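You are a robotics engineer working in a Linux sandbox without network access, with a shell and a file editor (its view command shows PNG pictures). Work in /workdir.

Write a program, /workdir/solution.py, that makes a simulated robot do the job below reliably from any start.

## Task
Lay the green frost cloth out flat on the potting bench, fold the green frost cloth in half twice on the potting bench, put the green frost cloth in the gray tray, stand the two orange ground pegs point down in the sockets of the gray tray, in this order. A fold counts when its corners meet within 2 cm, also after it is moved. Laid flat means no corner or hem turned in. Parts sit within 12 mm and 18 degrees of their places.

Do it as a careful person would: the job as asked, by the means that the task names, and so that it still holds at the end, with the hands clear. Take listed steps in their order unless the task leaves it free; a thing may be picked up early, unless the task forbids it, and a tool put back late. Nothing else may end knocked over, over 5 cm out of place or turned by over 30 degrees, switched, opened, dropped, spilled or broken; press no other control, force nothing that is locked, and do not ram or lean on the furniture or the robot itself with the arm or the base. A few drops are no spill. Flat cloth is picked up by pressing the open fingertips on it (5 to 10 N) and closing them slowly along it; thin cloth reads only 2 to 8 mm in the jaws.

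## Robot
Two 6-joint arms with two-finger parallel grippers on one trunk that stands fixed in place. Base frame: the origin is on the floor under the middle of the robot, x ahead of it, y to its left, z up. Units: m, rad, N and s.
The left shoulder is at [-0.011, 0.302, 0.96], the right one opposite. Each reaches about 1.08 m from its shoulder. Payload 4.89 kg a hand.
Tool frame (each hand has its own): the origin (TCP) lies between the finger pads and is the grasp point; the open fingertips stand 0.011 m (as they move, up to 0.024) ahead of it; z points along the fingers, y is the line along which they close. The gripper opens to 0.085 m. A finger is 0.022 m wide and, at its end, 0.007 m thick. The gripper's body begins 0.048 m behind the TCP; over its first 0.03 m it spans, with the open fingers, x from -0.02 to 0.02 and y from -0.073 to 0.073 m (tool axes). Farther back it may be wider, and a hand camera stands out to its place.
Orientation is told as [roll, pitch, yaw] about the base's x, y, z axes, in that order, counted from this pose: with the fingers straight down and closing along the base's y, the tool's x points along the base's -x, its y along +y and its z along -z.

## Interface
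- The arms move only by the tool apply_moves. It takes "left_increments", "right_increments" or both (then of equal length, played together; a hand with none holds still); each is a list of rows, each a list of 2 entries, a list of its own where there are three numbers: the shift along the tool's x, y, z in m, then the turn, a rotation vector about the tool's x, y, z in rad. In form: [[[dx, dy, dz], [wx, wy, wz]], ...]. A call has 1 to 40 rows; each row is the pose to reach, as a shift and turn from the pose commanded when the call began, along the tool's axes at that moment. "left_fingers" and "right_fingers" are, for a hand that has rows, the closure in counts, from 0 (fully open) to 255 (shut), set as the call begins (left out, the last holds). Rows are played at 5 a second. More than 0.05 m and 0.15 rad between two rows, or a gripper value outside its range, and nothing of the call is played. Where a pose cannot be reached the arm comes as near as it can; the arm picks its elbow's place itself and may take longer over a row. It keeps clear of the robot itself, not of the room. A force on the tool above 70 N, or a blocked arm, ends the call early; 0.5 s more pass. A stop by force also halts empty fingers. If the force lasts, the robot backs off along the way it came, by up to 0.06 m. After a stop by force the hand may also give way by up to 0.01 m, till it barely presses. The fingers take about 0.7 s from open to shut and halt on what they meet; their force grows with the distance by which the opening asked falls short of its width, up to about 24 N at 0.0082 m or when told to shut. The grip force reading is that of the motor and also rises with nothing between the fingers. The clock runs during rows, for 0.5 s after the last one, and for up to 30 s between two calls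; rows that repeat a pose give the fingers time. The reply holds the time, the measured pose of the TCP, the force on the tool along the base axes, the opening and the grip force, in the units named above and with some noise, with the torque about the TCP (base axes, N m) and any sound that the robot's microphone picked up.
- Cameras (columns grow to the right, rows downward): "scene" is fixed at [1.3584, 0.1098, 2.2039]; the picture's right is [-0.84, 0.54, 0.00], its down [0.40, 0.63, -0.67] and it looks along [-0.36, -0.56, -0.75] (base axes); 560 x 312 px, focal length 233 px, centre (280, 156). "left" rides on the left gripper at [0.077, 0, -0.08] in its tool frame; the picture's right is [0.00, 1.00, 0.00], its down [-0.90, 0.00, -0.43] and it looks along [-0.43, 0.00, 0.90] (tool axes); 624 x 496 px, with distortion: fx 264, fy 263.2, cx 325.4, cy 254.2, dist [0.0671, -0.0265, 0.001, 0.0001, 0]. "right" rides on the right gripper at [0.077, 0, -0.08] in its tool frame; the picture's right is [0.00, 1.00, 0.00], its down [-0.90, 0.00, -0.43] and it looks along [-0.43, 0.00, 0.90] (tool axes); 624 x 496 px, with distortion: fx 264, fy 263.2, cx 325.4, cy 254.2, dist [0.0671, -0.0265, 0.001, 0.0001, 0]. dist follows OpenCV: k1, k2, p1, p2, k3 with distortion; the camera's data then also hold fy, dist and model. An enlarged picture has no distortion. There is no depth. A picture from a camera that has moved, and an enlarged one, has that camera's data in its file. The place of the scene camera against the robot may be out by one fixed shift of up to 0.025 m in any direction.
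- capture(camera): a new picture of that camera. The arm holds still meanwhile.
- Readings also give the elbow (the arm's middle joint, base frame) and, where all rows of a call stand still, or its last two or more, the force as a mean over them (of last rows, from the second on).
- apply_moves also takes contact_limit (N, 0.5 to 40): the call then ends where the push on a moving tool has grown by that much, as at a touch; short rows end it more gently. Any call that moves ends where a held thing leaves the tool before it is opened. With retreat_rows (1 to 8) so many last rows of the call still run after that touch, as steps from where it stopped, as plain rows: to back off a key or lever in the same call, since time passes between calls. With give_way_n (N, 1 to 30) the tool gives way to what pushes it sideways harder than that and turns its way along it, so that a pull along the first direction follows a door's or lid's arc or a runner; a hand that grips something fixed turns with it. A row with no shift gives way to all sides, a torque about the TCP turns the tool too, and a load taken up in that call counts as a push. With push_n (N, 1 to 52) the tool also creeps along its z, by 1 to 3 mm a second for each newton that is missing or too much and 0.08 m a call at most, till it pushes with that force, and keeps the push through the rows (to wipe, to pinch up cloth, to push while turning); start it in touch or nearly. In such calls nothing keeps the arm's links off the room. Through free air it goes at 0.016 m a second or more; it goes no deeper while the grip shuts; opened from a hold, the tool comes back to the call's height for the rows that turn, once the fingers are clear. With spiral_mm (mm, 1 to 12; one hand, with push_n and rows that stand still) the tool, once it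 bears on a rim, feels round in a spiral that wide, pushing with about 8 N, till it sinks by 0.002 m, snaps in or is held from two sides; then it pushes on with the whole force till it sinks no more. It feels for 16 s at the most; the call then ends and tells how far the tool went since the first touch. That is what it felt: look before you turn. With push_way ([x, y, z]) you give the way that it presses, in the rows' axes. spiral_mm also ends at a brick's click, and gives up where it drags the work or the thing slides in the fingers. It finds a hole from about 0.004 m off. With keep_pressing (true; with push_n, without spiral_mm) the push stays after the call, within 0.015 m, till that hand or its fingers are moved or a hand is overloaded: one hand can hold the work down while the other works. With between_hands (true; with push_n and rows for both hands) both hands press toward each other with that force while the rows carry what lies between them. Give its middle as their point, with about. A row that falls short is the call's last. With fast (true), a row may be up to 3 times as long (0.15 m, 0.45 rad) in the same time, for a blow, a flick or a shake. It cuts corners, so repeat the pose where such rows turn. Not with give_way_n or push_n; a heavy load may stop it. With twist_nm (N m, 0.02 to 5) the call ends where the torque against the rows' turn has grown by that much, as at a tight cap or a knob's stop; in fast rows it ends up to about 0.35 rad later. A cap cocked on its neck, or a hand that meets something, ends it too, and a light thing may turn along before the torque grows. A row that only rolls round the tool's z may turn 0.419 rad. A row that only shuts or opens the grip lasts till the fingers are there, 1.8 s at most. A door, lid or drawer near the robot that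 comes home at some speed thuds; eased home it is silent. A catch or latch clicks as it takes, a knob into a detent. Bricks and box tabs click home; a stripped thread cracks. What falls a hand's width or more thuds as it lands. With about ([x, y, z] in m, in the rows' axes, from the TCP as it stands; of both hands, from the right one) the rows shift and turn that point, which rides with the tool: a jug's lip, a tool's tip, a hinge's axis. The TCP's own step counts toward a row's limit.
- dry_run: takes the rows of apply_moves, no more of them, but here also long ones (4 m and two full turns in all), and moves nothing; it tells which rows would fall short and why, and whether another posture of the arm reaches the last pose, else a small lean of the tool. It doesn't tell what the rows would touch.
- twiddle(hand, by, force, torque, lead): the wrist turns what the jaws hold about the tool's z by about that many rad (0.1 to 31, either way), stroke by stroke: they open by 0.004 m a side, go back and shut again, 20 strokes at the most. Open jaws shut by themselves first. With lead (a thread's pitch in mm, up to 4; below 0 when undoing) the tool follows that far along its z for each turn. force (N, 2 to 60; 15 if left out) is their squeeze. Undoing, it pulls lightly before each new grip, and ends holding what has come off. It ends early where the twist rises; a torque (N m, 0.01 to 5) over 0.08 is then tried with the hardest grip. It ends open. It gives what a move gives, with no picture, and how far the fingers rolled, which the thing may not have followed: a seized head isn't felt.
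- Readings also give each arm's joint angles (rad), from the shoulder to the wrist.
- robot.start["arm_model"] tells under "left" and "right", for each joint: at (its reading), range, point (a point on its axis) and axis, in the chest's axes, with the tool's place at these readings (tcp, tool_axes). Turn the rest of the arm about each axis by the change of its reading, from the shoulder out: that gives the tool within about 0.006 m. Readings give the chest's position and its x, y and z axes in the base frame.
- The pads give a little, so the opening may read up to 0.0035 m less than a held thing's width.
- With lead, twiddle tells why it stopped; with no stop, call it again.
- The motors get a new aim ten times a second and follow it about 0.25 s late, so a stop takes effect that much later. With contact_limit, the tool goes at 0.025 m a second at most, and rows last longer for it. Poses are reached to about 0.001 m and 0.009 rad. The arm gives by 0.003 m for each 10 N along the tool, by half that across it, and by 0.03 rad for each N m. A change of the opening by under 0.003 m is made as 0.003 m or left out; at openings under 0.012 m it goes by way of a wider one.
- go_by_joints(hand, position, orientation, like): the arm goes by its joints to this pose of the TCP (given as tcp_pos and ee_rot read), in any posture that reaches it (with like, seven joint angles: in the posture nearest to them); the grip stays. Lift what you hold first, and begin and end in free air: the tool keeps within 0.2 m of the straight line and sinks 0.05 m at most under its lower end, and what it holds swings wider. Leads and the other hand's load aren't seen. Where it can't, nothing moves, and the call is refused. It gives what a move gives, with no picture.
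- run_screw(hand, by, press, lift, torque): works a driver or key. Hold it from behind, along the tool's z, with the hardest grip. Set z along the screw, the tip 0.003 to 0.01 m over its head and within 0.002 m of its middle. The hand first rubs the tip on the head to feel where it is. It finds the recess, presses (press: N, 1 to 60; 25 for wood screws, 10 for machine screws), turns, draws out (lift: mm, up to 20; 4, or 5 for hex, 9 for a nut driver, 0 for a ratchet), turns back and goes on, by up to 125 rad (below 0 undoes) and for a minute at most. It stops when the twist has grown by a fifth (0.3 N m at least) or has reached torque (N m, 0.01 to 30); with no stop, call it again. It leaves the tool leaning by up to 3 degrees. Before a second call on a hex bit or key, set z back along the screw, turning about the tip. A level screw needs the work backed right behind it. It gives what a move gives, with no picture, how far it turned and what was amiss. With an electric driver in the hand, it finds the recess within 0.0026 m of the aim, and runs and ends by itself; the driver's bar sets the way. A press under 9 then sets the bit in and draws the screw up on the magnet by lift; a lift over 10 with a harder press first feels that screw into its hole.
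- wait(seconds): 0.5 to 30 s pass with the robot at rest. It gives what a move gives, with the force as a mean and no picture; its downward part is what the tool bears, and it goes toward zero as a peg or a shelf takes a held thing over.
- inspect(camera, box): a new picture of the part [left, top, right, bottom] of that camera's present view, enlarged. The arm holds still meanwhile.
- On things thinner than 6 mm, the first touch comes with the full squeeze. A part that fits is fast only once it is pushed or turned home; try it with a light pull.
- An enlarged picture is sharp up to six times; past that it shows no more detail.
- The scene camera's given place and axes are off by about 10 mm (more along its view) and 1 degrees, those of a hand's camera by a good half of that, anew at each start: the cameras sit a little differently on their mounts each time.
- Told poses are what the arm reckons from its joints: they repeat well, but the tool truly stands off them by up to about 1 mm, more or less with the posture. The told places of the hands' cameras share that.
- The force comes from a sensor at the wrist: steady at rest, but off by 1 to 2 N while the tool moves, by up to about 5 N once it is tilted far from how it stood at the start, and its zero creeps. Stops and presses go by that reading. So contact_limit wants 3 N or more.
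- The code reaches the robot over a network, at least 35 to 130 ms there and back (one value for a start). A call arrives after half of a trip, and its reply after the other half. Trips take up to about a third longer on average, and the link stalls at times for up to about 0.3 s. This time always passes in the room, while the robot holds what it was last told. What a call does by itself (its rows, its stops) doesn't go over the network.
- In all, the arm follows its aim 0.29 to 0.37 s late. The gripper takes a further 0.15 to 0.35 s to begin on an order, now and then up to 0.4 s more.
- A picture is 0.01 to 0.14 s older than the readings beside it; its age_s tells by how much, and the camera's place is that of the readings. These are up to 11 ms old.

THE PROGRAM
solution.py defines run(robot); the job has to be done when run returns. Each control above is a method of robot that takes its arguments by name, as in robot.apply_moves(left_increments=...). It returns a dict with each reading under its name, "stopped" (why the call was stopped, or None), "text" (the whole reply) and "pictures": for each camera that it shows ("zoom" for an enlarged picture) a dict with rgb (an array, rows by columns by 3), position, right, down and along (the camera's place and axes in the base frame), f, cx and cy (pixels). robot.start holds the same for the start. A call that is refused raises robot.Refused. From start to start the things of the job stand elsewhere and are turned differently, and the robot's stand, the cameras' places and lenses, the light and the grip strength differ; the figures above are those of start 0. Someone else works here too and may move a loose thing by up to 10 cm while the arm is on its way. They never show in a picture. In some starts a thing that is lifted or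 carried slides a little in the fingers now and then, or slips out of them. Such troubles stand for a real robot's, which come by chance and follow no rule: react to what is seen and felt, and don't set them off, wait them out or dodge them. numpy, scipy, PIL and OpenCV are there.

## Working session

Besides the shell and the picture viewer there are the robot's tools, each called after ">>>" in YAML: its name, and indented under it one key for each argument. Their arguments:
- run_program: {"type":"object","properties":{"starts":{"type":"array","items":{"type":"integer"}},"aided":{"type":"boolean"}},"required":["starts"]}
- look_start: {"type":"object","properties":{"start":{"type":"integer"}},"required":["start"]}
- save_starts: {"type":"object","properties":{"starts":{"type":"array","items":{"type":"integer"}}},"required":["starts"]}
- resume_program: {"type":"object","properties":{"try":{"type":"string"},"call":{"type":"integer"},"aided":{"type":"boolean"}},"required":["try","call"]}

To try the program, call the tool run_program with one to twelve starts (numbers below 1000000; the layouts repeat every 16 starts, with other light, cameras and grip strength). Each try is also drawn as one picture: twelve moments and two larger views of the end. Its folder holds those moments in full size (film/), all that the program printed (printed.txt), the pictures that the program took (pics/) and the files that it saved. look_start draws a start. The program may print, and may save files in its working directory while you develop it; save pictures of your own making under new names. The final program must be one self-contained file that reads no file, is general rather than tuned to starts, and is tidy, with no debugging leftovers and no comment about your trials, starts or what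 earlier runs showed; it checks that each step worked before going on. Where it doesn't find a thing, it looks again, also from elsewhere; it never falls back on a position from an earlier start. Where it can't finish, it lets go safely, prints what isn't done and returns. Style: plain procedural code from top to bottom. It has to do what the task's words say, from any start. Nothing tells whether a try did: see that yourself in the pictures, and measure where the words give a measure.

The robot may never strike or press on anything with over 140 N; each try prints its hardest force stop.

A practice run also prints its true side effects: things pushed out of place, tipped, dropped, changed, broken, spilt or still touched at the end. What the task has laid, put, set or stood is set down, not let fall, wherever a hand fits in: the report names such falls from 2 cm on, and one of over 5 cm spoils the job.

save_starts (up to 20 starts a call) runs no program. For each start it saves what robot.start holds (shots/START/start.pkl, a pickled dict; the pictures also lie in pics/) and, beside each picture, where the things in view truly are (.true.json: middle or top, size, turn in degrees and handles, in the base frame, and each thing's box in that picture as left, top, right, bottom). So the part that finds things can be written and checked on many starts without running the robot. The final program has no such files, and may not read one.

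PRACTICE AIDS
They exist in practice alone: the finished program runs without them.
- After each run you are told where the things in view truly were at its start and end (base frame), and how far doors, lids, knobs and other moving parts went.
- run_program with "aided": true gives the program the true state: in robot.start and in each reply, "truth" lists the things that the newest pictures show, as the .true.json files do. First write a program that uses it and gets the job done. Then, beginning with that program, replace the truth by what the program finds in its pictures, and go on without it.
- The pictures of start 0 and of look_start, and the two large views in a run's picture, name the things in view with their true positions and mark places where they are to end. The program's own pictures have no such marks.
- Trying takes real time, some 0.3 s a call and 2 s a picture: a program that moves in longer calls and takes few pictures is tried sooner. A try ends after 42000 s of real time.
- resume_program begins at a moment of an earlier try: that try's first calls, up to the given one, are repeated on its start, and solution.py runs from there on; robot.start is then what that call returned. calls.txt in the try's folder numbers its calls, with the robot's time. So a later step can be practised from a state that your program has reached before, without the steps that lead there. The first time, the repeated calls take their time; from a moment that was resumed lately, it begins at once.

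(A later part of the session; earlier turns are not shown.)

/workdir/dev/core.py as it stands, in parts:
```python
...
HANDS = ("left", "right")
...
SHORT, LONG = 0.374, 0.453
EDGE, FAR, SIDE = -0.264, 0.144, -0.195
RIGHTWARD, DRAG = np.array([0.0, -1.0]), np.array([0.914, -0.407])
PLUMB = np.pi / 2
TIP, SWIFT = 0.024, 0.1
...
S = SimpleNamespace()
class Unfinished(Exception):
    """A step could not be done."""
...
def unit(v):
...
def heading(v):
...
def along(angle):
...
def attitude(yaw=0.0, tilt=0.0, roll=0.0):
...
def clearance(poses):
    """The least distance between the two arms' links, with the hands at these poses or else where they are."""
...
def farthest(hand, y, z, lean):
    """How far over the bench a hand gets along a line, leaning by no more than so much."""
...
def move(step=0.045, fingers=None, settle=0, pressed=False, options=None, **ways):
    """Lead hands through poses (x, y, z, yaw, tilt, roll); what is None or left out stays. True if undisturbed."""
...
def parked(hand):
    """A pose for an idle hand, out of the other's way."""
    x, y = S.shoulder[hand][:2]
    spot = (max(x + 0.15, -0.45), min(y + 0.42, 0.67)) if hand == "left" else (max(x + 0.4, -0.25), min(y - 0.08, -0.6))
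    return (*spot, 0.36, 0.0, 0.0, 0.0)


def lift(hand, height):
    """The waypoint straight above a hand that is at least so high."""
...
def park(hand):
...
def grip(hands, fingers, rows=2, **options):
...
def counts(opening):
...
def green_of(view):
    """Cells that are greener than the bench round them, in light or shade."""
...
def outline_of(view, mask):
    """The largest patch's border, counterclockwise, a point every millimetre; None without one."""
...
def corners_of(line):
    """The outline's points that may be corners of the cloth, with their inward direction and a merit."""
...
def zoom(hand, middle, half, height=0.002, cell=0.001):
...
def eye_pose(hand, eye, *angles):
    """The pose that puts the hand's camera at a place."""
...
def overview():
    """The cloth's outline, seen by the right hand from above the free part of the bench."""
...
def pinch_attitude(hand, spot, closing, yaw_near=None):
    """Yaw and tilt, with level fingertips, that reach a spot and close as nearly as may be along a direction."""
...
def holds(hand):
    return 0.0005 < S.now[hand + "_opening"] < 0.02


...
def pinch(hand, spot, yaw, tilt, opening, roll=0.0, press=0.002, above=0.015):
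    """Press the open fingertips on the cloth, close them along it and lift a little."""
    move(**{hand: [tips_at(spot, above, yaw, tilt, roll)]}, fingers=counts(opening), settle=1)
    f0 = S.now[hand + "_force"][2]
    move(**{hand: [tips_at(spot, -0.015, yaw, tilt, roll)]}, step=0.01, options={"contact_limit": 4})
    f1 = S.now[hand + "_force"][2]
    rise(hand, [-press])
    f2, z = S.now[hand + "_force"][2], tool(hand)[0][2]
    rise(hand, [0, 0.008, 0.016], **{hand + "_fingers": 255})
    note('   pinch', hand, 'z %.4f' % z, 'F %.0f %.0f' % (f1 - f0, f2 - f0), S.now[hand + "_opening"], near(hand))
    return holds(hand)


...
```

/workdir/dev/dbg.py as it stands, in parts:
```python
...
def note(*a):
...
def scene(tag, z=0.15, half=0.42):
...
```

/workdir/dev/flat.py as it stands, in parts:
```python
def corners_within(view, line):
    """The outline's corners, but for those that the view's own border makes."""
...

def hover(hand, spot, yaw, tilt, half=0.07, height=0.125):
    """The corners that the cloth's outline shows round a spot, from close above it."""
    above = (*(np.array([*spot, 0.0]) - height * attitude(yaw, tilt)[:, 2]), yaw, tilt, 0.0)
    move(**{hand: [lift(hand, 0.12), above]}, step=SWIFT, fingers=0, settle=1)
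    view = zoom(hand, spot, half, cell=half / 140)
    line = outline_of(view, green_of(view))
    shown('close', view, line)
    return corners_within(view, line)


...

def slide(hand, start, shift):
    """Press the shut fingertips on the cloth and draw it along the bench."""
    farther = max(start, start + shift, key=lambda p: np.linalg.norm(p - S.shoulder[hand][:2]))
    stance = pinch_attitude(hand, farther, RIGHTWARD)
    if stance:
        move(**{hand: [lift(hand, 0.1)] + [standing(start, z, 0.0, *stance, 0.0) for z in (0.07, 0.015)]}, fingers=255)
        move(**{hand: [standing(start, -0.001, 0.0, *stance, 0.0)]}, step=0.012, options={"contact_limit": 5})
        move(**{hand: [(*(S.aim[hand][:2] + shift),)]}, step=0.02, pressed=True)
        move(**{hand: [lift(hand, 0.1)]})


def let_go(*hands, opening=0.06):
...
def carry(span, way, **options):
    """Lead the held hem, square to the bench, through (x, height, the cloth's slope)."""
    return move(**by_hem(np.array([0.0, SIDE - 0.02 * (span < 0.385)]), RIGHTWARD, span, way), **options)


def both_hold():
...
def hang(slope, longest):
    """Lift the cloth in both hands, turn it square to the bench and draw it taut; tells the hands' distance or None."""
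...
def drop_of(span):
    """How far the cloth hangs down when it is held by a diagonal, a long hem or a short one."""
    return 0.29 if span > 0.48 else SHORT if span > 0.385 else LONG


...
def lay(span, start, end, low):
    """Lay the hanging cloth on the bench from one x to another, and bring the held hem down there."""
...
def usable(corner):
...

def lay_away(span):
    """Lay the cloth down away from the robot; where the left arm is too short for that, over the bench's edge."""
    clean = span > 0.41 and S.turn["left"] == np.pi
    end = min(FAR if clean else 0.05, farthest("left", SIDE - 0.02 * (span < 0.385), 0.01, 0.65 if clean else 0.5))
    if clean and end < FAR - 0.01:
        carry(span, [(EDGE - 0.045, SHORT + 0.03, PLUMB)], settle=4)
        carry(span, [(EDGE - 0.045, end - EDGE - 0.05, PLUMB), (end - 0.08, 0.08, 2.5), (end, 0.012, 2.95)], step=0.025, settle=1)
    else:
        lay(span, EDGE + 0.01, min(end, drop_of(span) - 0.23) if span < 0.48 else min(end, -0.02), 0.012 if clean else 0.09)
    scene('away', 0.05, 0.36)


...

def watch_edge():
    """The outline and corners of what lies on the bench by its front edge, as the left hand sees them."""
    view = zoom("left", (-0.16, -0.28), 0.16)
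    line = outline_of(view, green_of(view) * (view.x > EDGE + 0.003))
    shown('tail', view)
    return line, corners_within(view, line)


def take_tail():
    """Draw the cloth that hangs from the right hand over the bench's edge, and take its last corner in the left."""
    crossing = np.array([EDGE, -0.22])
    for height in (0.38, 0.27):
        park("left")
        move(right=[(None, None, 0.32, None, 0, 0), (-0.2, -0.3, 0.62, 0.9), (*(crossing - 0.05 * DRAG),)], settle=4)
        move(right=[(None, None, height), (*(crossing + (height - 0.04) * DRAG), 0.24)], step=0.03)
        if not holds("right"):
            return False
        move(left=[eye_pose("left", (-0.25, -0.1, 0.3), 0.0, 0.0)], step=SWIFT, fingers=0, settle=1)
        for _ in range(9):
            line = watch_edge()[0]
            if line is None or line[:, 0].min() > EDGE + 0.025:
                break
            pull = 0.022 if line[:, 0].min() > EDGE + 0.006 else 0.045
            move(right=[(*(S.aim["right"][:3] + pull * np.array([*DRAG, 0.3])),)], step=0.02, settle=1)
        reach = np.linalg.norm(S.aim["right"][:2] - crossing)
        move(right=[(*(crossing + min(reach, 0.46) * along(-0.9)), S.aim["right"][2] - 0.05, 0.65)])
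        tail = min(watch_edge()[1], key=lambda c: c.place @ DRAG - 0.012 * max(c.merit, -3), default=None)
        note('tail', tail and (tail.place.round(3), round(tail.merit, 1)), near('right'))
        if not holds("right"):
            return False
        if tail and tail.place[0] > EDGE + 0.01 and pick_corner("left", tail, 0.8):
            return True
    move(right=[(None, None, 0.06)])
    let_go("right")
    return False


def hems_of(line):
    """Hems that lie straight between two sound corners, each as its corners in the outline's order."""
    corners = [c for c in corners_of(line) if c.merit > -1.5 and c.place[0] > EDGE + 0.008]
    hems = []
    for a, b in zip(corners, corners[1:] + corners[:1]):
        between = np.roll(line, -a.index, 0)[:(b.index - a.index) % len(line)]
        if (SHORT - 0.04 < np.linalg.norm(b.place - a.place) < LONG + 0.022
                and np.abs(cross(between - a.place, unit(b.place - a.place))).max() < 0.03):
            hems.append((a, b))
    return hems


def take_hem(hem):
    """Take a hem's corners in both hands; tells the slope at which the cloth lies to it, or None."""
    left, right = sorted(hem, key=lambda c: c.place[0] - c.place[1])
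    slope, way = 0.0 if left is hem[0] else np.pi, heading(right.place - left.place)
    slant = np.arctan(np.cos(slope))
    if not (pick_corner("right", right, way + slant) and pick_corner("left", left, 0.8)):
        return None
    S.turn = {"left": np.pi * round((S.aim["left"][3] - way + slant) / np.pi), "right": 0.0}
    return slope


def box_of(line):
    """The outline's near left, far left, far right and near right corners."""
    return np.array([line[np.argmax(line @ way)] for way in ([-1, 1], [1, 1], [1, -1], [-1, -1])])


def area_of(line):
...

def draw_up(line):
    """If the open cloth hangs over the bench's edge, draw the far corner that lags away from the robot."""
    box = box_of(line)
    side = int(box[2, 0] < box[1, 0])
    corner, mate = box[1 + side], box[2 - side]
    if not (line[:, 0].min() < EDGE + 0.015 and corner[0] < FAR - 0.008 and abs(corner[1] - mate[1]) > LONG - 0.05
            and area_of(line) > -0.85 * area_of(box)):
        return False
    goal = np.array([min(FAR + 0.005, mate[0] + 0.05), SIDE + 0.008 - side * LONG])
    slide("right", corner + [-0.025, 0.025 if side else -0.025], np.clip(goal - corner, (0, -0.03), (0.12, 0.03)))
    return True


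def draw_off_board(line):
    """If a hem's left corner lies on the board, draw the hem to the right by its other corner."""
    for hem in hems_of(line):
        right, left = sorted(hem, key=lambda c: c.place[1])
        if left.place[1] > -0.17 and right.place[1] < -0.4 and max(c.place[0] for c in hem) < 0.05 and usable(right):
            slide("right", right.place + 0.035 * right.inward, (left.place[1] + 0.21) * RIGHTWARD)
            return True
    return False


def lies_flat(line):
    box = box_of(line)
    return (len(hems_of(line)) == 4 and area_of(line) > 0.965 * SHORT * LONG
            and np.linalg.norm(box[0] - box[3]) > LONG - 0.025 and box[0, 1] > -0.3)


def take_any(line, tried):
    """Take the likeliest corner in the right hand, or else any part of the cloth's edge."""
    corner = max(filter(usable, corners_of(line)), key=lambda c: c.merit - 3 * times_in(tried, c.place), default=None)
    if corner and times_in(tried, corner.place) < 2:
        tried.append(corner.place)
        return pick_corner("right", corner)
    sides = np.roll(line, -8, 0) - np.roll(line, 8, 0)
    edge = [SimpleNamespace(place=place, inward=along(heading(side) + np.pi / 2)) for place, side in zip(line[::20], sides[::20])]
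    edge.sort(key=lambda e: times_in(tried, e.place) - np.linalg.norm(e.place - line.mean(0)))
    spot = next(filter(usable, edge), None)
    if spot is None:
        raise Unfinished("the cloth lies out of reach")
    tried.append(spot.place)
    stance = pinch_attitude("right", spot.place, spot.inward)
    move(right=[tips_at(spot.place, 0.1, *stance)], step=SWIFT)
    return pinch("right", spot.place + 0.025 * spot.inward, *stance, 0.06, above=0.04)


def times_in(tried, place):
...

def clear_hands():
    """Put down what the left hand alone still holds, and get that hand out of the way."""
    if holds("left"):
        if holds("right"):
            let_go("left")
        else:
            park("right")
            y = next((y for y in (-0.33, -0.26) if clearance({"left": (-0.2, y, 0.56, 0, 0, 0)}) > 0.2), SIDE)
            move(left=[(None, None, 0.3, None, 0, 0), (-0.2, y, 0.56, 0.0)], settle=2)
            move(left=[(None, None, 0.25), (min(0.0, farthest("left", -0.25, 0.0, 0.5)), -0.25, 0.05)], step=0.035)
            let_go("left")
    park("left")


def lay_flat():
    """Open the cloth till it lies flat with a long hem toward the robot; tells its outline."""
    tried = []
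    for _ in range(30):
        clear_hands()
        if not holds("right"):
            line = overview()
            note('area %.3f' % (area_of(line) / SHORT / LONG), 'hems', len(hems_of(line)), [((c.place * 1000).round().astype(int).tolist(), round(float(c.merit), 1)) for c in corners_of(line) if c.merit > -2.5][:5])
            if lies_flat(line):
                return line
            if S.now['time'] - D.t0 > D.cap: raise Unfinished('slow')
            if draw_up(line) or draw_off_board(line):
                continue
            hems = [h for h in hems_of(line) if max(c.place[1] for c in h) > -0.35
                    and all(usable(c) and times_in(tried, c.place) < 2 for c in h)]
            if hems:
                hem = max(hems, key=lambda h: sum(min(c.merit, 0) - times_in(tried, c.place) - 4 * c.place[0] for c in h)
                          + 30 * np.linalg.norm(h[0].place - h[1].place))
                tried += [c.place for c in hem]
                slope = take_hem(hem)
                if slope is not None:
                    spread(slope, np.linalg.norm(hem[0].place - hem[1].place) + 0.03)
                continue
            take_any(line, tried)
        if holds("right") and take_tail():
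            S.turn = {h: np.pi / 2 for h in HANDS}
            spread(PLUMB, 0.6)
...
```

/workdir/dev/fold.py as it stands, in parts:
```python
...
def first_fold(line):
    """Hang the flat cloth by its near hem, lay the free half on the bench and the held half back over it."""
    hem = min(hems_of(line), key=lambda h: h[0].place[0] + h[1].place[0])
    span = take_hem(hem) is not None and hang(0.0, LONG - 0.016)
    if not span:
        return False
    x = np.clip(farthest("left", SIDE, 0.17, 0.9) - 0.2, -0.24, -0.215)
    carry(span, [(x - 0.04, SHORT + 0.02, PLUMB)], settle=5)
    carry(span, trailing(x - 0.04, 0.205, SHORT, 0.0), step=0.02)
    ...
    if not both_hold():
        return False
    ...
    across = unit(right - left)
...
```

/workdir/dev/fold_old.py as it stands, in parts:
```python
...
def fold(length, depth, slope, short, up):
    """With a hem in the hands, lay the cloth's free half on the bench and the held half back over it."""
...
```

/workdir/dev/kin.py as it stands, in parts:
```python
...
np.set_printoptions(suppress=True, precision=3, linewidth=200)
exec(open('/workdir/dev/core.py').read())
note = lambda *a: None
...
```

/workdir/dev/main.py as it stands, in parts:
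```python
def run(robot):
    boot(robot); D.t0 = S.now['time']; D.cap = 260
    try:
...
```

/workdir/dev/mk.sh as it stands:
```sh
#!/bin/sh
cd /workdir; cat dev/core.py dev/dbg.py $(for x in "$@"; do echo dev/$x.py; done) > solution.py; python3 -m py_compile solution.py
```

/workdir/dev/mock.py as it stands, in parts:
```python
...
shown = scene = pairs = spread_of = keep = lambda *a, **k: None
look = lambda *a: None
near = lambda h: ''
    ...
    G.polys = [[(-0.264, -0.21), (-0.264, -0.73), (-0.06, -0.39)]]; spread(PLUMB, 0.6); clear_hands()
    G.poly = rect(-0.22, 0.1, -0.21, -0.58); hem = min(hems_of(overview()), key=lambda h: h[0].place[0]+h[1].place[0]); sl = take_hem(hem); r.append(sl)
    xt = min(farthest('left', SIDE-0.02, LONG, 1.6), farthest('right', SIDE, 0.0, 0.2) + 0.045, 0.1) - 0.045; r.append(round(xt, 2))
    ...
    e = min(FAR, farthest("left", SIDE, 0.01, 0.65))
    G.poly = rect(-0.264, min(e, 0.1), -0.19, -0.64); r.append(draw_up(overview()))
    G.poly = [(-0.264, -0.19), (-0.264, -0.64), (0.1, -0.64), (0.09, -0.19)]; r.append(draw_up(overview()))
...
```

View /workdir/dev/m.png

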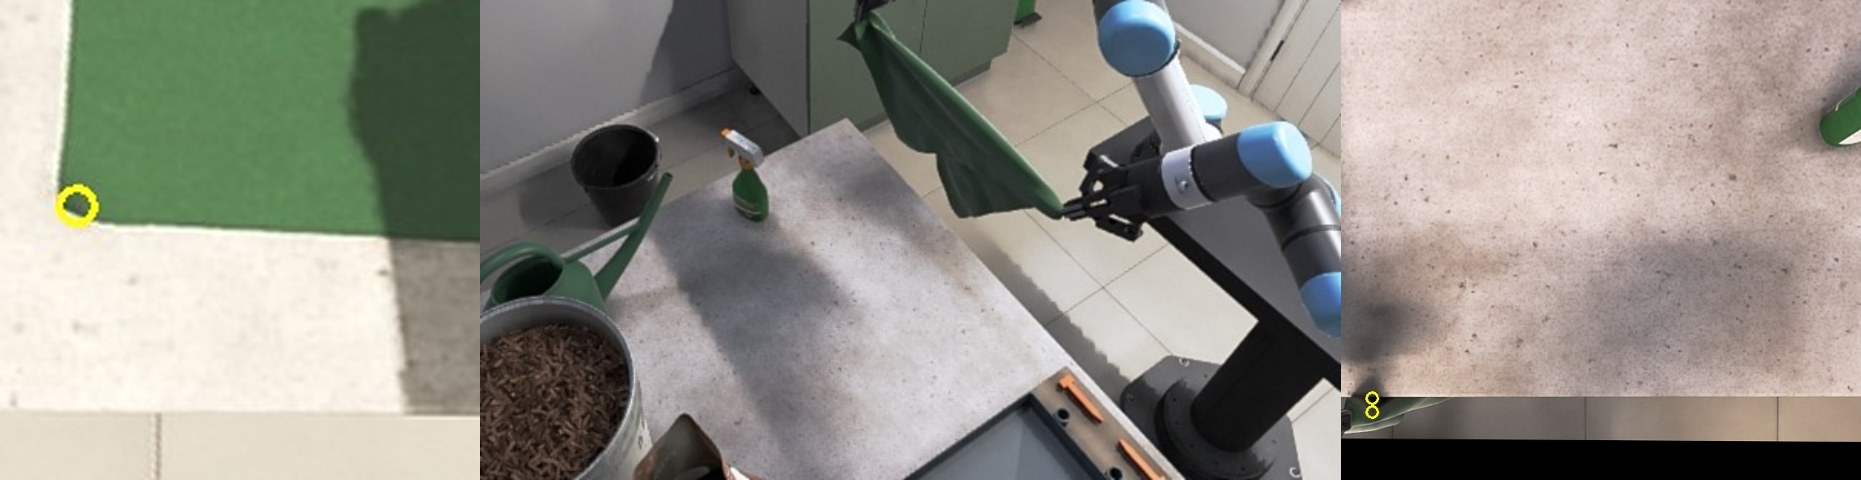

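```bash
cd /workdir
python3 - <<'E'
p='/workdir/dev/core.py'; s=open(p).read()
s=s.replace("EDGE, FAR, SIDE = -0.264, 0.144, -0.195","EDGE, FAR, SIDE = -0.264, 0.138, -0.195")
s=s.replace("(max(x + 0.4, -0.25), min(y - 0.08, -0.6))","(max(x + 0.32, -0.25), -0.8)")
s=s.replace('''    return 0.0005 < S.now[hand + "_opening"] < 0.02''','''    return 0.0008 < S.now[hand + "_opening"] < 0.02''')
s=s.replace('''near(hand))
    return holds(hand)''','''near(hand))
    return S.now[hand + "_opening"] > 0.00135''')
open(p,'w').write(s)

p='/workdir/dev/flat.py'; s=open(p).read()
old=s[s.index("def hover("):s.index("def slide(")]
new='''def blunt_corner(line, inward):
    """The outline's outermost point against a direction, taken for a corner that is turned in."""
    return SimpleNamespace(place=line[np.argmin(line @ inward)], inward=unit(inward), merit=-4.0)


def closer_look(hand, corner, yaw, tilt):
    """A corner as it shows from close above it, or None."""
    above = (*(np.array([*corner.place, 0.0]) - 0.125 * attitude(yaw, tilt)[:, 2]), yaw, tilt, 0.0)
    move(**{hand: [lift(hand, 0.12), above]}, step=SWIFT, fingers=0, settle=1)
    view = zoom(hand, corner.place, 0.07, cell=0.0005)
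    line = outline_of(view, green_of(view))
    shown('close', view, line)
    if line is None or np.linalg.norm(line - corner.place, axis=1).min() > 0.03:
        return None
    alike = [c for c in corners_within(view, line) if np.linalg.norm(c.place - corner.place) < 0.035 and c.inward @ corner.inward > 0.7]
    blunt = blunt_corner(line[np.linalg.norm(line - corner.place, axis=1) < 0.035], corner.inward)
    return max(alike + [blunt], key=lambda c: c.merit)


def pick_corner(hand, corner, yaw_near=None):
    """Look at a corner from close by and pinch it, each time a little deeper till the grip is sound."""
    for deep in (0.016, 0.021, 0.026):
        stance = pinch_attitude(hand, corner.place, corner.inward, yaw_near)
        corner = stance and closer_look(hand, corner, *stance)
        stance = corner and pinch_attitude(hand, corner.place + deep * corner.inward, corner.inward, yaw_near)
        if not stance:
            note('   no stance', hand, corner and corner.place)
            return False
        roll = 0.07 * np.sign(along(stance[0] + np.pi / 2) @ corner.inward)
        if pinch(hand, corner.place + deep * corner.inward, *stance, 2 * deep + 0.01, roll):
            return True
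        grip([hand], counts(0.04))
    return False


'''
s=s.replace(old,new)
s=s.replace("0.02 * (span < 0.385)","0.02 * (span < 0.378)")
s=s.replace("return 0.29 if span > 0.48 else SHORT if span > 0.385 else LONG","return SHORT if span > 0.378 else LONG")
s=s.replace('"""How far the cloth hangs down when it is held by a diagonal, a long hem or a short one."""','"""How far the cloth hangs down when it is held by a long hem or by a short one."""')
old=s[s.index("def lay_away("):s.index("def watch_edge")]
new='''def comb(span):
    """Let the cloth down before the bench and draw it over the edge, which strokes its lower hem straight."""
    end = min(FAR, farthest("left", SIDE, 0.03, 0.65))
    carry(span, [(EDGE - 0.045, SHORT + 0.03, PLUMB)], settle=4)
    carry(span, [(EDGE - 0.045, min(0.3, end - EDGE - 0.05), PLUMB), (end - 0.08, 0.08, 2.5), (end, 0.025, 2.9)], step=0.025, settle=1)


def trailing_tips():
    """The corners of the cloth that lies before the left hand which the right may take next, the best first."""
    line = overview()
    tips = [c for c in corners_of(line) if c.inward[0] < -0.3 and c.merit > -4]
    farthest_out = blunt_corner(line, [-1.0, 0.0])
    tips += [farthest_out] * all(np.linalg.norm(c.place - farthest_out.place) > 0.03 for c in tips)
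    tips = [c for c in tips if c.place[0] > EDGE + 0.07 and usable(c)]
    note('tips', [(c.place.round(3), round(c.merit, 1)) for c in tips])
    return sorted(tips, key=lambda c: -np.clip(c.merit, -2.0, -0.5) - 10 * c.place[1])[:2]


def next_corner(span, triangle):
    """Lay the cloth down toward the robot and move the right hand on to a corner that trails next to the left one."""
    start = min(farthest("left", SIDE - 0.02, 0.29 if triangle else LONG, 1.6), farthest("right", SIDE, 0.0, 0.2) + 0.045, 0.1)
    if triangle:
        carry(span, [(min(start, 0.01), 0.315, PLUMB)], settle=4)
        carry(span, [(min(start, 0.01) - 0.14, 0.215, 1.25), (-0.235, 0.05, 0.6)], step=0.025)
    else:
        lay(span, start, -0.25, 0.05)
    if not both_hold():
        return False
    let_go("right")
    move(left=[(-0.27, -0.185) if triangle else (-0.29, -0.2) if start > 0.03 else (-0.36, -0.15)])
    S.turn = {"left": max(S.turn["left"] - np.pi, -1.25), "right": 0.0}
    tips = trailing_tips() if holds("left") else []
    for tip in tips:
        if pick_corner("right", tip, -1.0):
            if S.now["right_opening"] < 0.0025 or tip is tips[-1]:
                return True
            let_go("right")
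    return False


def spread(slope, longest):
    """With two corners in the hands, go on to a hem, the long one if it may be; True if the cloth was laid out by it."""
    span, fresh = hang(slope, longest), slope != PLUMB
    if span and not (fresh and span > 0.378):
        span, fresh = next_corner(span, not fresh) and hang(np.pi, 0.58), False
    if span and span > LONG + 0.015:
        span = next_corner(span, True) and hang(np.pi, 0.58)
    if not span or span > LONG + 0.015:
        return False
    if fresh and span > 0.405:
        comb(span)
    else:
        lay(span, EDGE + 0.01, min(0.05, farthest("left", SIDE - 0.02, 0.01, 0.5)), 0.09)
    scene('away', 0.05, 0.36)
    if not both_hold():
        return False
    let_go(*HANDS, opening=0.07)
    return True


'''
s=s.replace(old,new)
old=s[s.index("def take_tail("):s.index("def hems_of")]
new='''def take_tail():
    """Draw the cloth that hangs from the right hand over the bench's edge, and take its last corner in the left."""
    crossing, aside = np.array([EDGE, -0.235]), along(-0.9)
    for height in (0.38, 0.27):
        park("left")
        move(right=[(None, None, 0.32, None, 0, 0), (-0.2, -0.3, 0.62, 0.9), (*(crossing - 0.05 * DRAG),)], settle=4)
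        move(right=[(None, None, height), (*(crossing + (height - 0.04) * DRAG), 0.24)], step=0.03)
        if not holds("right"):
            return False
        move(left=[eye_pose("left", (-0.25, -0.1, 0.3), 0.0, 0.0)], step=SWIFT, fingers=0, settle=1)
        for _ in range(6):
            line = watch_edge()[0]
            if line is None or line[:, 0].min() > EDGE + 0.025:
                break
            pull = 0.022 if line[:, 0].min() > EDGE + 0.006 else 0.045
            move(right=[(*(S.aim["right"][:3] + pull * np.array([*DRAG, 0.3])),)], step=0.02, settle=1)
        reach, height = min(np.linalg.norm(S.aim["right"][:2] - crossing), 0.46), S.aim["right"][2] - 0.05
        for more in (0.0, 0.06):
            move(right=[(*(crossing + (reach + more) * aside), height, 0.65)])
            tail = min(watch_edge()[1], key=lambda c: c.place @ DRAG - 0.012 * max(c.merit, -3), default=None)
            note('tail', tail and (tail.place.round(3), round(tail.merit, 1)), near('right'))
            if not holds("right"):
                return False
            if tail and tail.place[0] > EDGE + 0.012 and tail.place[1] < -0.165:
                if pick_corner("left", tail, 0.8):
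                    return True
                break
    move(right=[(None, None, 0.06)])
    let_go("right")
    return False


'''
s=s.replace(old,new)
old=s[s.index("def draw_up("):s.index("def lies_flat(")]
new='''def draw_up(line):
    """If the open cloth lies too near the bench's edge, draw it on by its far hem, or by a far corner that lags."""
    box = box_of(line)
    far, lags = box[1:3], FAR - box[1:3, 0]
    if not (line[:, 0].min() < EDGE + 0.014 and lags.max() > 0.004 and LONG - 0.05 < far[0, 1] - far[1, 1] < LONG + 0.02
            and area_of(line) > -0.85 * area_of(box)):
        return False
    aside = np.clip(SIDE + 0.005 - LONG / 2 - far[:, 1].mean(), -0.03, 0.03)
    if lags.min() > 0.03:
        middle = line[np.argmin(np.linalg.norm(line - far.mean(0), axis=1))]
        slide("right", middle - [0.03, 0.0], np.array([lags.min() - 0.01, aside]))
    else:
        side = lags.argmax()
        slide("right", far[side] + [-0.025, 0.025 if side else -0.025], np.array([min(lags[side] + 0.012, 0.06), aside / 2]))
    return True


def near_hem(line):
    """The two ends of the outline's near side, be they sound corners or not; None if they make no hem."""
    ends = []
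    for inward in ([1.0, -1.0], [1.0, 1.0]):
        blunt = blunt_corner(line, inward)
        ends.append(max([blunt] + [c for c in corners_of(line) if np.linalg.norm(c.place - blunt.place) < 0.025
                                   and c.inward @ blunt.inward > 0.8], key=lambda c: c.merit))
    hem = ends[1].place - ends[0].place
    return ends if 0.27 < -hem[1] < LONG + 0.02 and abs(hem[0]) < 0.15 else None


def draw_off_board(hem):
    """If a hem's left corner lies on the board, draw the hem to the right by its other corner."""
    left, right = hem
    if left.place[1] < -0.168 or not usable(right):
        return False
    slide("right", right.place + 0.035 * right.inward, (left.place[1] + 0.21) * RIGHTWARD)
    return True


'''
s=s.replace(old,new)
old=s[s.index("def clear_hands("):]
new='''def clear_hands():
    """Put down what the left hand holds, unless the right holds it too, and get that hand out of the way."""
    if both_hold():
        let_go("left")
    elif holds("left"):
        park("right")
        y = next((y for y in (-0.33, -0.28) if clearance({"left": (-0.17, y, 0.56, 0, 0, 0)}) > 0.19), -0.24)
        move(left=[(None, None, 0.3, None, 0, 0), (-0.17, y, 0.56, 0.0)], settle=2)
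        move(left=[(None, None, 0.25), (min(0.0, farthest("left", y, 0.0, 0.5)), y, 0.05)], step=0.035)
        let_go("left")
    park("left")


def lay_flat():
    """Open the cloth till it lies flat with a long hem toward the robot; tells its outline."""
    tried, laid = [], False
    for _ in range(40):
        clear_hands()
        if not holds("right"):
            line = overview()
            note('area %.3f' % (area_of(line) / SHORT / LONG), 'hems', len(hems_of(line)), [((c.place * 1000).round().astype(int).tolist(), round(float(c.merit), 1)) for c in corners_of(line) if c.merit > -2.5][:5])
            if lies_flat(line):
                return line
            if S.now['time'] - D.t0 > D.cap: raise Unfinished('slow')
            if draw_up(line):
                continue
            if area_of(line) > 0.9 * SHORT * LONG:
                for p in box_of(line):
                    if min(np.linalg.norm(c.place - p) - 0.01 * min(c.merit + 1.5, 0) for c in corners_of(line)) > 0.008: look('right', p, 0.06, 'ear', 0.2)
            hem = near_hem(line) if area_of(line) > (0.35 if laid else 0.55) * SHORT * LONG else None
            if hem and times_in(tried, hem[0].place) < 2:
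                tried.append(hem[0].place)
                if draw_off_board(hem):
                    continue
                if all(map(usable, hem)):
                    laid = not take_hem(hem) or spread(0.0, np.linalg.norm(hem[0].place - hem[1].place) + 0.04)
                    continue
            take_any(line, tried)
        laid = False
        if holds("right") and take_tail():
            S.turn = {h: np.pi / 2 for h in HANDS}
            laid = spread(PLUMB, 0.6)
    raise Unfinished("the cloth does not lie flat")
'''
s=s.replace(old,new)
old=s[s.index("def take_hem("):s.index("def box_of(")]
new='''def take_hem(hem):
    """Take the near hem's left and right corner in the two hands, or else nothing."""
    left, right = hem
    way = heading(right.place - left.place)
    if not pick_corner("right", right, way + np.pi / 4):
        return False
    if not pick_corner("left", left, 0.8):
        let_go("right")
        return False
    S.turn = {"left": np.pi * round((S.aim["left"][3] - way + np.pi / 4) / np.pi), "right": 0.0}
    return True


'''
s=s.replace(old,new)
s=s.replace('''    return pinch("right", spot.place + 0.025 * spot.inward, *stance, 0.06, above=0.04)''','''    pinch("right", spot.place + 0.025 * spot.inward, *stance, 0.06, above=0.04)''')
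s=s.replace('''        return pick_corner("right", corner)
    sides''','''        pick_corner("right", corner)
        return
    sides''')
open(p,'w').write(s)

p='/workdir/dev/fold.py'; s=open(p).read()
s=s.replace('''    hem = min(hems_of(line), key=lambda h: h[0].place[0] + h[1].place[0])
    span = take_hem(hem) is not None and hang(0.0, LONG - 0.016)''','''    span = take_hem(near_hem(line)) and hang(0.0, LONG - 0.016)''')
open(p,'w').write(s)

p='/workdir/dev/mock.py'; s=open(p).read()
s=s.replace("hem = min(hems_of(overview()), key=lambda h: h[0].place[0]+h[1].place[0]); sl = take_hem(hem); r.append(sl)","r.append(take_hem(near_hem(overview()))); sl = 0.0")
s=s.replace("hem = min(hems_of(overview()), key=lambda h: h[0].place[0]+h[1].place[0]); sl = take_hem(hem);","take_hem(near_hem(overview()));")
s=s.replace("min(e, 0.1)","min(e, 0.09)")
open(p,'w').write(s)
E
(for n in 0 1 5 11; do python3 dev/mock.py $n > /tmp/mock$n.txt 2>&1 & done; wait); cat /tmp/mock{0,1,5,11}.txt | cut -c1-200
```

```text
0 t 346 [True, True, True, np.float64(-0.05), {'left': 0.0, 'right': 0.0}, True, True, np.True_, True]
1 t 351 [True, True, True, np.float64(-0.11), {'left': 0.0, 'right': 0.0}, True, True, np.True_, True]
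     arms closer_look<pick_corner 0.004 [[-0.24, -0.25, 0.12], [0.02, -0.6, 0.24]]
     arms clear_hands 0.004 [[-0.18, -0.24, 0.42], [-0.15, -0.8, 0.36]]
5 t 345 [True, True, True, np.float64(-0.0), {'left': 0.0, 'right': 0.0}, True, True, np.True_, True]
11 t 347 [True, True, True, 0.06, {'left': 0.0, 'right': 0.0}, True, True, np.True_, True]
```

```bash
cd /workdir; python3 - <<'E'
p='/workdir/dev/flat.py'; s=open(p).read()
s=s.replace('''        move(**{hand: [lift(hand, 0.1)]})
''','''        note('   slide', start.round(3), shift.round(3), S.now[hand + '_opening'], S.now[hand + '_force'])
        move(**{hand: [lift(hand, 0.1)]})
''')
open(p,'w').write(s)
E
sed -i 's/D.cap = 260/D.cap = 280/' dev/main.py; dev/mk.sh flat fold pegs main
```

```text
(no output)
```

>>> run_program:
  starts: [0,1,2,3,5,9,11,14]
  aided: true

```text
start 0: the program ran to its end; ended at 292 s after 146 calls; force stops 0; side effects: none; picture: runs/054_start0/film.png
truly, at the start (base frame, m): green frost cloth middle [0.709, -0.462, 0.825], its own corners [[0.666, -0.348, 0.801], [0.603, -0.456, 0.816], [0.807, -0.57, 0.801], [0.782, -0.418, 0.804]], 20% lying open; potting bench top [1.11, 0.11, 0.8], turned -90.0 degrees; gray tray top [0.864, -0.05, 0.817], turned -90.0 degrees; orange ground peg middle [0.637, 0.018, 0.82], turned 180.0 degrees; orange ground peg middle [0.637, -0.118, 0.82], turned 0.0 degrees
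truly, at the end (base frame, m): green frost cloth middle [0.818, -0.449, 0.813], its own corners [[0.777, -0.542, 0.804], [0.859, -0.54, 0.822], [0.911, -0.303, 0.851], [0.863, -0.323, 0.807]], 26% lying open; potting bench top [1.11, 0.11, 0.8], turned -90.0 degrees; gray tray top [0.864, -0.05, 0.817], turned -90.0 degrees; orange ground peg middle [0.637, 0.018, 0.82], turned 180.0 degrees; orange ground peg middle [0.637, -0.118, 0.82], turned 0.0 degrees
truly, parts that move: small spray bottle trigger turns from 0 (shut) to 20 (open) degrees: -0 at the start, -0 to -0 on the way, -0 at the end

start 1: the program ran to its end; ended at 322 s after 175 calls; force stops 0; side effects: none; picture: runs/054_start1/film.png
truly, at the start (base frame, m): green frost cloth middle [0.34, -0.665, 0.82], its own corners [[0.395, -0.575, 0.801], [0.279, -0.554, 0.814], [0.28, -0.793, 0.806], [0.451, -0.769, 0.801]], 28% lying open; potting bench top [1.04, -0.459, 0.8], turned -135.0 degrees; gray tray top [0.752, -0.399, 0.817], turned -135.0 degrees; orange ground peg middle [0.64, -0.19, 0.82], turned 135.0 degrees; orange ground peg middle [0.544, -0.286, 0.82], turned -45.0 degrees
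truly, at the end (base frame, m): green frost cloth middle [0.51, -0.495, 0.819], its own corners [[0.451, -0.441, 0.801], [0.397, -0.436, 0.801], [0.52, -0.585, 0.827], [0.522, -0.571, 0.825]], 20% lying open; gray tray top [0.752, -0.399, 0.817], turned -135.0 degrees; orange ground peg middle [0.64, -0.19, 0.82], turned 135.0 degrees; orange ground peg middle [0.544, -0.287, 0.82], turned -43.0 degrees
truly, parts that move: small spray bottle trigger turns from 0 (shut) to 20 (open) degrees: -0 at the start, -0 to -0 on the way, -0 at the end

start 2: the program ran to its end; ended at 382 s after 211 calls; force stops 0; side effects: none; picture: runs/054_start2/film.png
truly, at the start (base frame, m): green frost cloth middle [0.59, -0.19, 0.827], its own corners [[0.567, -0.079, 0.801], [0.491, -0.189, 0.806], [0.673, -0.289, 0.801], [0.718, -0.173, 0.801]], 21% lying open; potting bench top [1.01, 0.41, 0.8], turned -90.0 degrees; gray tray top [0.764, 0.25, 0.817], turned -90.0 degrees; orange ground peg middle [0.537, 0.318, 0.82], turned 180.0 degrees; orange ground peg middle [0.537, 0.182, 0.82], turned 0.0 degrees; frost kit board middle [0.712, 0.25, 0.806], turned -90.0 degrees; gray tray middle [0.751, 0.25, 0.838], turned -90.0 degrees
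truly, at the end (base frame, m): green frost cloth middle [0.82, 0.264, 0.837], its own corners [[0.821, 0.139, 0.818], [0.839, 0.156, 0.821], [0.672, 0.168, 0.818], [0.672, 0.18, 0.818]], 29% lying open; gray tray top [0.766, 0.251, 0.817], turned -90.0 degrees; orange ground peg middle [0.608, 0.313, 0.865], turned 107.0 degrees; orange ground peg middle [0.608, 0.193, 0.865], turned 90.0 degrees; frost kit board middle [0.712, 0.25, 0.806], turned -90.0 degrees; gray tray middle [0.752, 0.251, 0.838], turned -90.0 degrees; small spray bottle trigger middle [0.83, -0.564, 0.98], turned to -0.0 degrees (shut 0.0, open 20.0); small spray bottle middle [0.82, -0.535, 0.912], turned 110.0 degrees
truly, parts that move: small spray bottle trigger turns from 0 (shut) to 20 (open) degrees: -0 at the start, -0 to -0 on the way, -0 at the end

start 3: the program ran to its end; ended at 329 s after 171 calls; force stops 0; side effects: none; picture: runs/054_start3/film.png
truly, at the start (base frame, m): green frost cloth middle [0.739, -0.207, 0.825], its own corners [[0.725, -0.098, 0.801], [0.624, -0.178, 0.813], [0.799, -0.301, 0.801], [0.792, -0.153, 0.851]], 21% lying open; potting bench top [1.06, 0.36, 0.8], turned -90.0 degrees; gray tray top [0.814, 0.2, 0.817], turned -90.0 degrees; orange ground peg middle [0.587, 0.268, 0.82], turned 180.0 degrees; orange ground peg middle [0.587, 0.132, 0.82], turned 0.0 degrees; frost kit board middle [0.762, 0.2, 0.806], turned -90.0 degrees; gray tray middle [0.801, 0.2, 0.838], turned -90.0 degrees; small spray bottle middle [0.87, -0.585, 0.912], turned 110.0 degrees
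truly, at the end (base frame, m): green frost cloth middle [0.807, -0.083, 0.808], its own corners [[0.611, -0.211, 0.801], [0.704, -0.017, 0.801], [0.852, -0.099, 0.813], [0.896, -0.232, 0.821]], 45% lying open; potting bench top [1.06, 0.36, 0.8], turned -90.0 degrees; gray tray top [0.814, 0.2, 0.817], turned -90.0 degrees; orange ground peg middle [0.587, 0.268, 0.82], turned 180.0 degrees; orange ground peg middle [0.587, 0.132, 0.82], turned 0.0 degrees
truly, parts that move: small spray bottle trigger turns from 0 (shut) to 20 (open) degrees: -0 at the start, -0 to -0 on the way, -0 at the end

start 5: the program ran to its end; ended at 346 s after 180 calls; force stops 0; side effects: none; picture: runs/054_start5/film.png
truly, at the start (base frame, m): green frost cloth middle [0.781, -0.205, 0.826], its own corners [[0.776, -0.092, 0.801], [0.669, -0.17, 0.813], [0.824, -0.338, 0.801], [0.79, -0.154, 0.869]], 18% lying open; potting bench top [1.16, 0.36, 0.8], turned -90.0 degrees; gray tray top [0.914, 0.2, 0.817], turned -90.0 degrees; orange ground peg middle [0.687, 0.268, 0.82], turned 180.0 degrees; orange ground peg middle [0.687, 0.132, 0.82], turned 0.0 degrees; frost kit board middle [0.862, 0.2, 0.806], turned -90.0 degrees
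truly, at the end (base frame, m): green frost cloth middle [0.873, -0.196, 0.802], its own corners [[0.926, -0.419, 0.803], [0.701, -0.413, 0.801], [0.723, 0.033, 0.807], [0.937, 0.017, 0.817]], 78% lying open; potting bench top [1.16, 0.36, 0.8], turned -90.0 degrees; gray tray top [0.914, 0.2, 0.817], turned -90.0 degrees; orange ground peg middle [0.687, 0.268, 0.82], turned 180.0 degrees; orange ground peg middle [0.687, 0.132, 0.82], turned 0.0 degrees
truly, parts that move: small spray bottle trigger turns from 0 (shut) to 20 (open) degrees: -0 at the start, -0 to -0 on the way, -0 at the end

start 9: the program ran to its end; ended at 287 s after 141 calls; force stops 0; side effects: none; picture: runs/054_start9/film.png
truly, at the start (base frame, m): green frost cloth middle [0.403, -0.529, 0.823], its own corners [[0.45, -0.435, 0.801], [0.331, -0.432, 0.813], [0.396, -0.646, 0.805], [0.426, -0.566, 0.842]], 21% lying open; gray tray top [0.823, -0.328, 0.817], turned -135.0 degrees; orange ground peg middle [0.711, -0.119, 0.82], turned 135.0 degrees; orange ground peg middle [0.615, -0.216, 0.82], turned -45.0 degrees; small spray bottle middle [0.308, -0.923, 0.912], turned 65.0 degrees
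truly, at the end (base frame, m): green frost cloth middle [0.425, -0.501, 0.795], its own corners [[0.194, -0.546, 0.724], [0.377, -0.764, 0.814], [0.703, -0.474, 0.801], [0.47, -0.253, 0.745]], 82% lying open; gray tray top [0.823, -0.328, 0.817], turned -135.0 degrees; orange ground peg middle [0.711, -0.119, 0.82], turned 135.0 degrees; orange ground peg middle [0.615, -0.216, 0.82], turned -45.0 degrees
truly, parts that move: small spray bottle trigger turns from 0 (shut) to 20 (open) degrees: -0 at the start, -0 to -0 on the way, -0 at the end

start 11: the program ran to its end; ended at 310 s after 166 calls; force stops 3, the hardest at 116 N; side effects: none; picture: runs/054_start11/film.png
truly, at the start (base frame, m): green frost cloth middle [0.374, -0.087, 0.828], its own corners [[0.309, 0.017, 0.801], [0.263, -0.108, 0.814], [0.476, -0.192, 0.801], [0.367, -0.023, 0.859]], 17% lying open; potting bench top [0.76, 0.46, 0.8], turned -90.0 degrees; gray tray top [0.514, 0.3, 0.817], turned -90.0 degrees; orange ground peg middle [0.287, 0.368, 0.82], turned 180.0 degrees; orange ground peg middle [0.287, 0.232, 0.82], turned 0.0 degrees; pouch top middle [0.819, 0.343, 0.927]; gray tray middle [0.501, 0.3, 0.838], turned -90.0 degrees; small spray bottle middle [0.57, -0.485, 0.912], turned 110.0 degrees; mycorrhizae pouch middle [0.759, 0.378, 0.854], turned -121.0 degrees; frost kit board middle [0.462, 0.3, 0.806], turned -90.0 degrees; ball of twine middle [0.612, 0.514, 0.835], turned -90.0 degrees; potting scoop middle [0.5, 0.57, 0.821], turned -80.0 degrees
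truly, at the end (base frame, m): green frost cloth middle [0.483, -0.126, 0.801], its own corners [[0.298, -0.352, 0.801], [0.66, -0.338, 0.811], [0.671, 0.101, 0.814], [0.3, 0.103, 0.804]], 99% lying open; potting bench top [0.76, 0.46, 0.8], turned -90.0 degrees; gray tray top [0.514, 0.3, 0.817], turned -90.0 degrees; orange ground peg middle [0.287, 0.368, 0.82], turned 180.0 degrees; orange ground peg middle [0.287, 0.232, 0.82], turned 0.0 degrees
truly, parts that move: small spray bottle trigger turns from 0 (shut) to 20 (open) degrees: -0 at the start, -0 to -0 on the way, -0 at the end

start 14: the program ran to its end; ended at 255 s after 133 calls; force stops 0; side effects: frost cloth is still touched; picture: runs/054_start14/film.png
truly, at the start (base frame, m): green frost cloth middle [0.789, -0.185, 0.828], its own corners [[0.78, -0.066, 0.801], [0.687, -0.142, 0.816], [0.849, -0.288, 0.807], [0.803, -0.12, 0.839]], 16% lying open; potting bench top [1.11, 0.41, 0.8], turned -90.0 degrees; gray tray top [0.864, 0.25, 0.817], turned -90.0 degrees; orange ground peg middle [0.637, 0.318, 0.82], turned 180.0 degrees; orange ground peg middle [0.637, 0.182, 0.82], turned 0.0 degrees; frost kit board middle [0.812, 0.25, 0.806], turned -90.0 degrees; gray tray middle [0.851, 0.25, 0.838], turned -90.0 degrees
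truly, at the end (base frame, m): green frost cloth middle [0.782, -0.189, 0.82], its own corners [[0.781, 0.003, 0.806], [0.645, 0.027, 0.801], [0.644, -0.415, 0.801], [0.812, -0.377, 0.946]], 63% lying open; potting bench top [1.11, 0.41, 0.8], turned -90.0 degrees; gray tray top [0.864, 0.25, 0.817], turned -90.0 degrees; orange ground peg middle [0.637, 0.318, 0.82], turned 180.0 degrees; orange ground peg middle [0.637, 0.182, 0.82], turned 0.0 degrees; small spray bottle middle [0.92, -0.535, 0.912], turned 110.0 degrees; gray tray middle [0.851, 0.25, 0.838], turned -90.0 degrees; frost kit board middle [0.812, 0.25, 0.806], turned -90.0 degrees; mycorrhizae pouch middle [1.109, 0.328, 0.854], turned -121.0 degrees; pouch top middle [1.169, 0.293, 0.927]
truly, parts that move: small spray bottle trigger turns from 0 (shut) to 20 (open) degrees: -0 at the start, -0 to -0 on the way, -0 at the end
```

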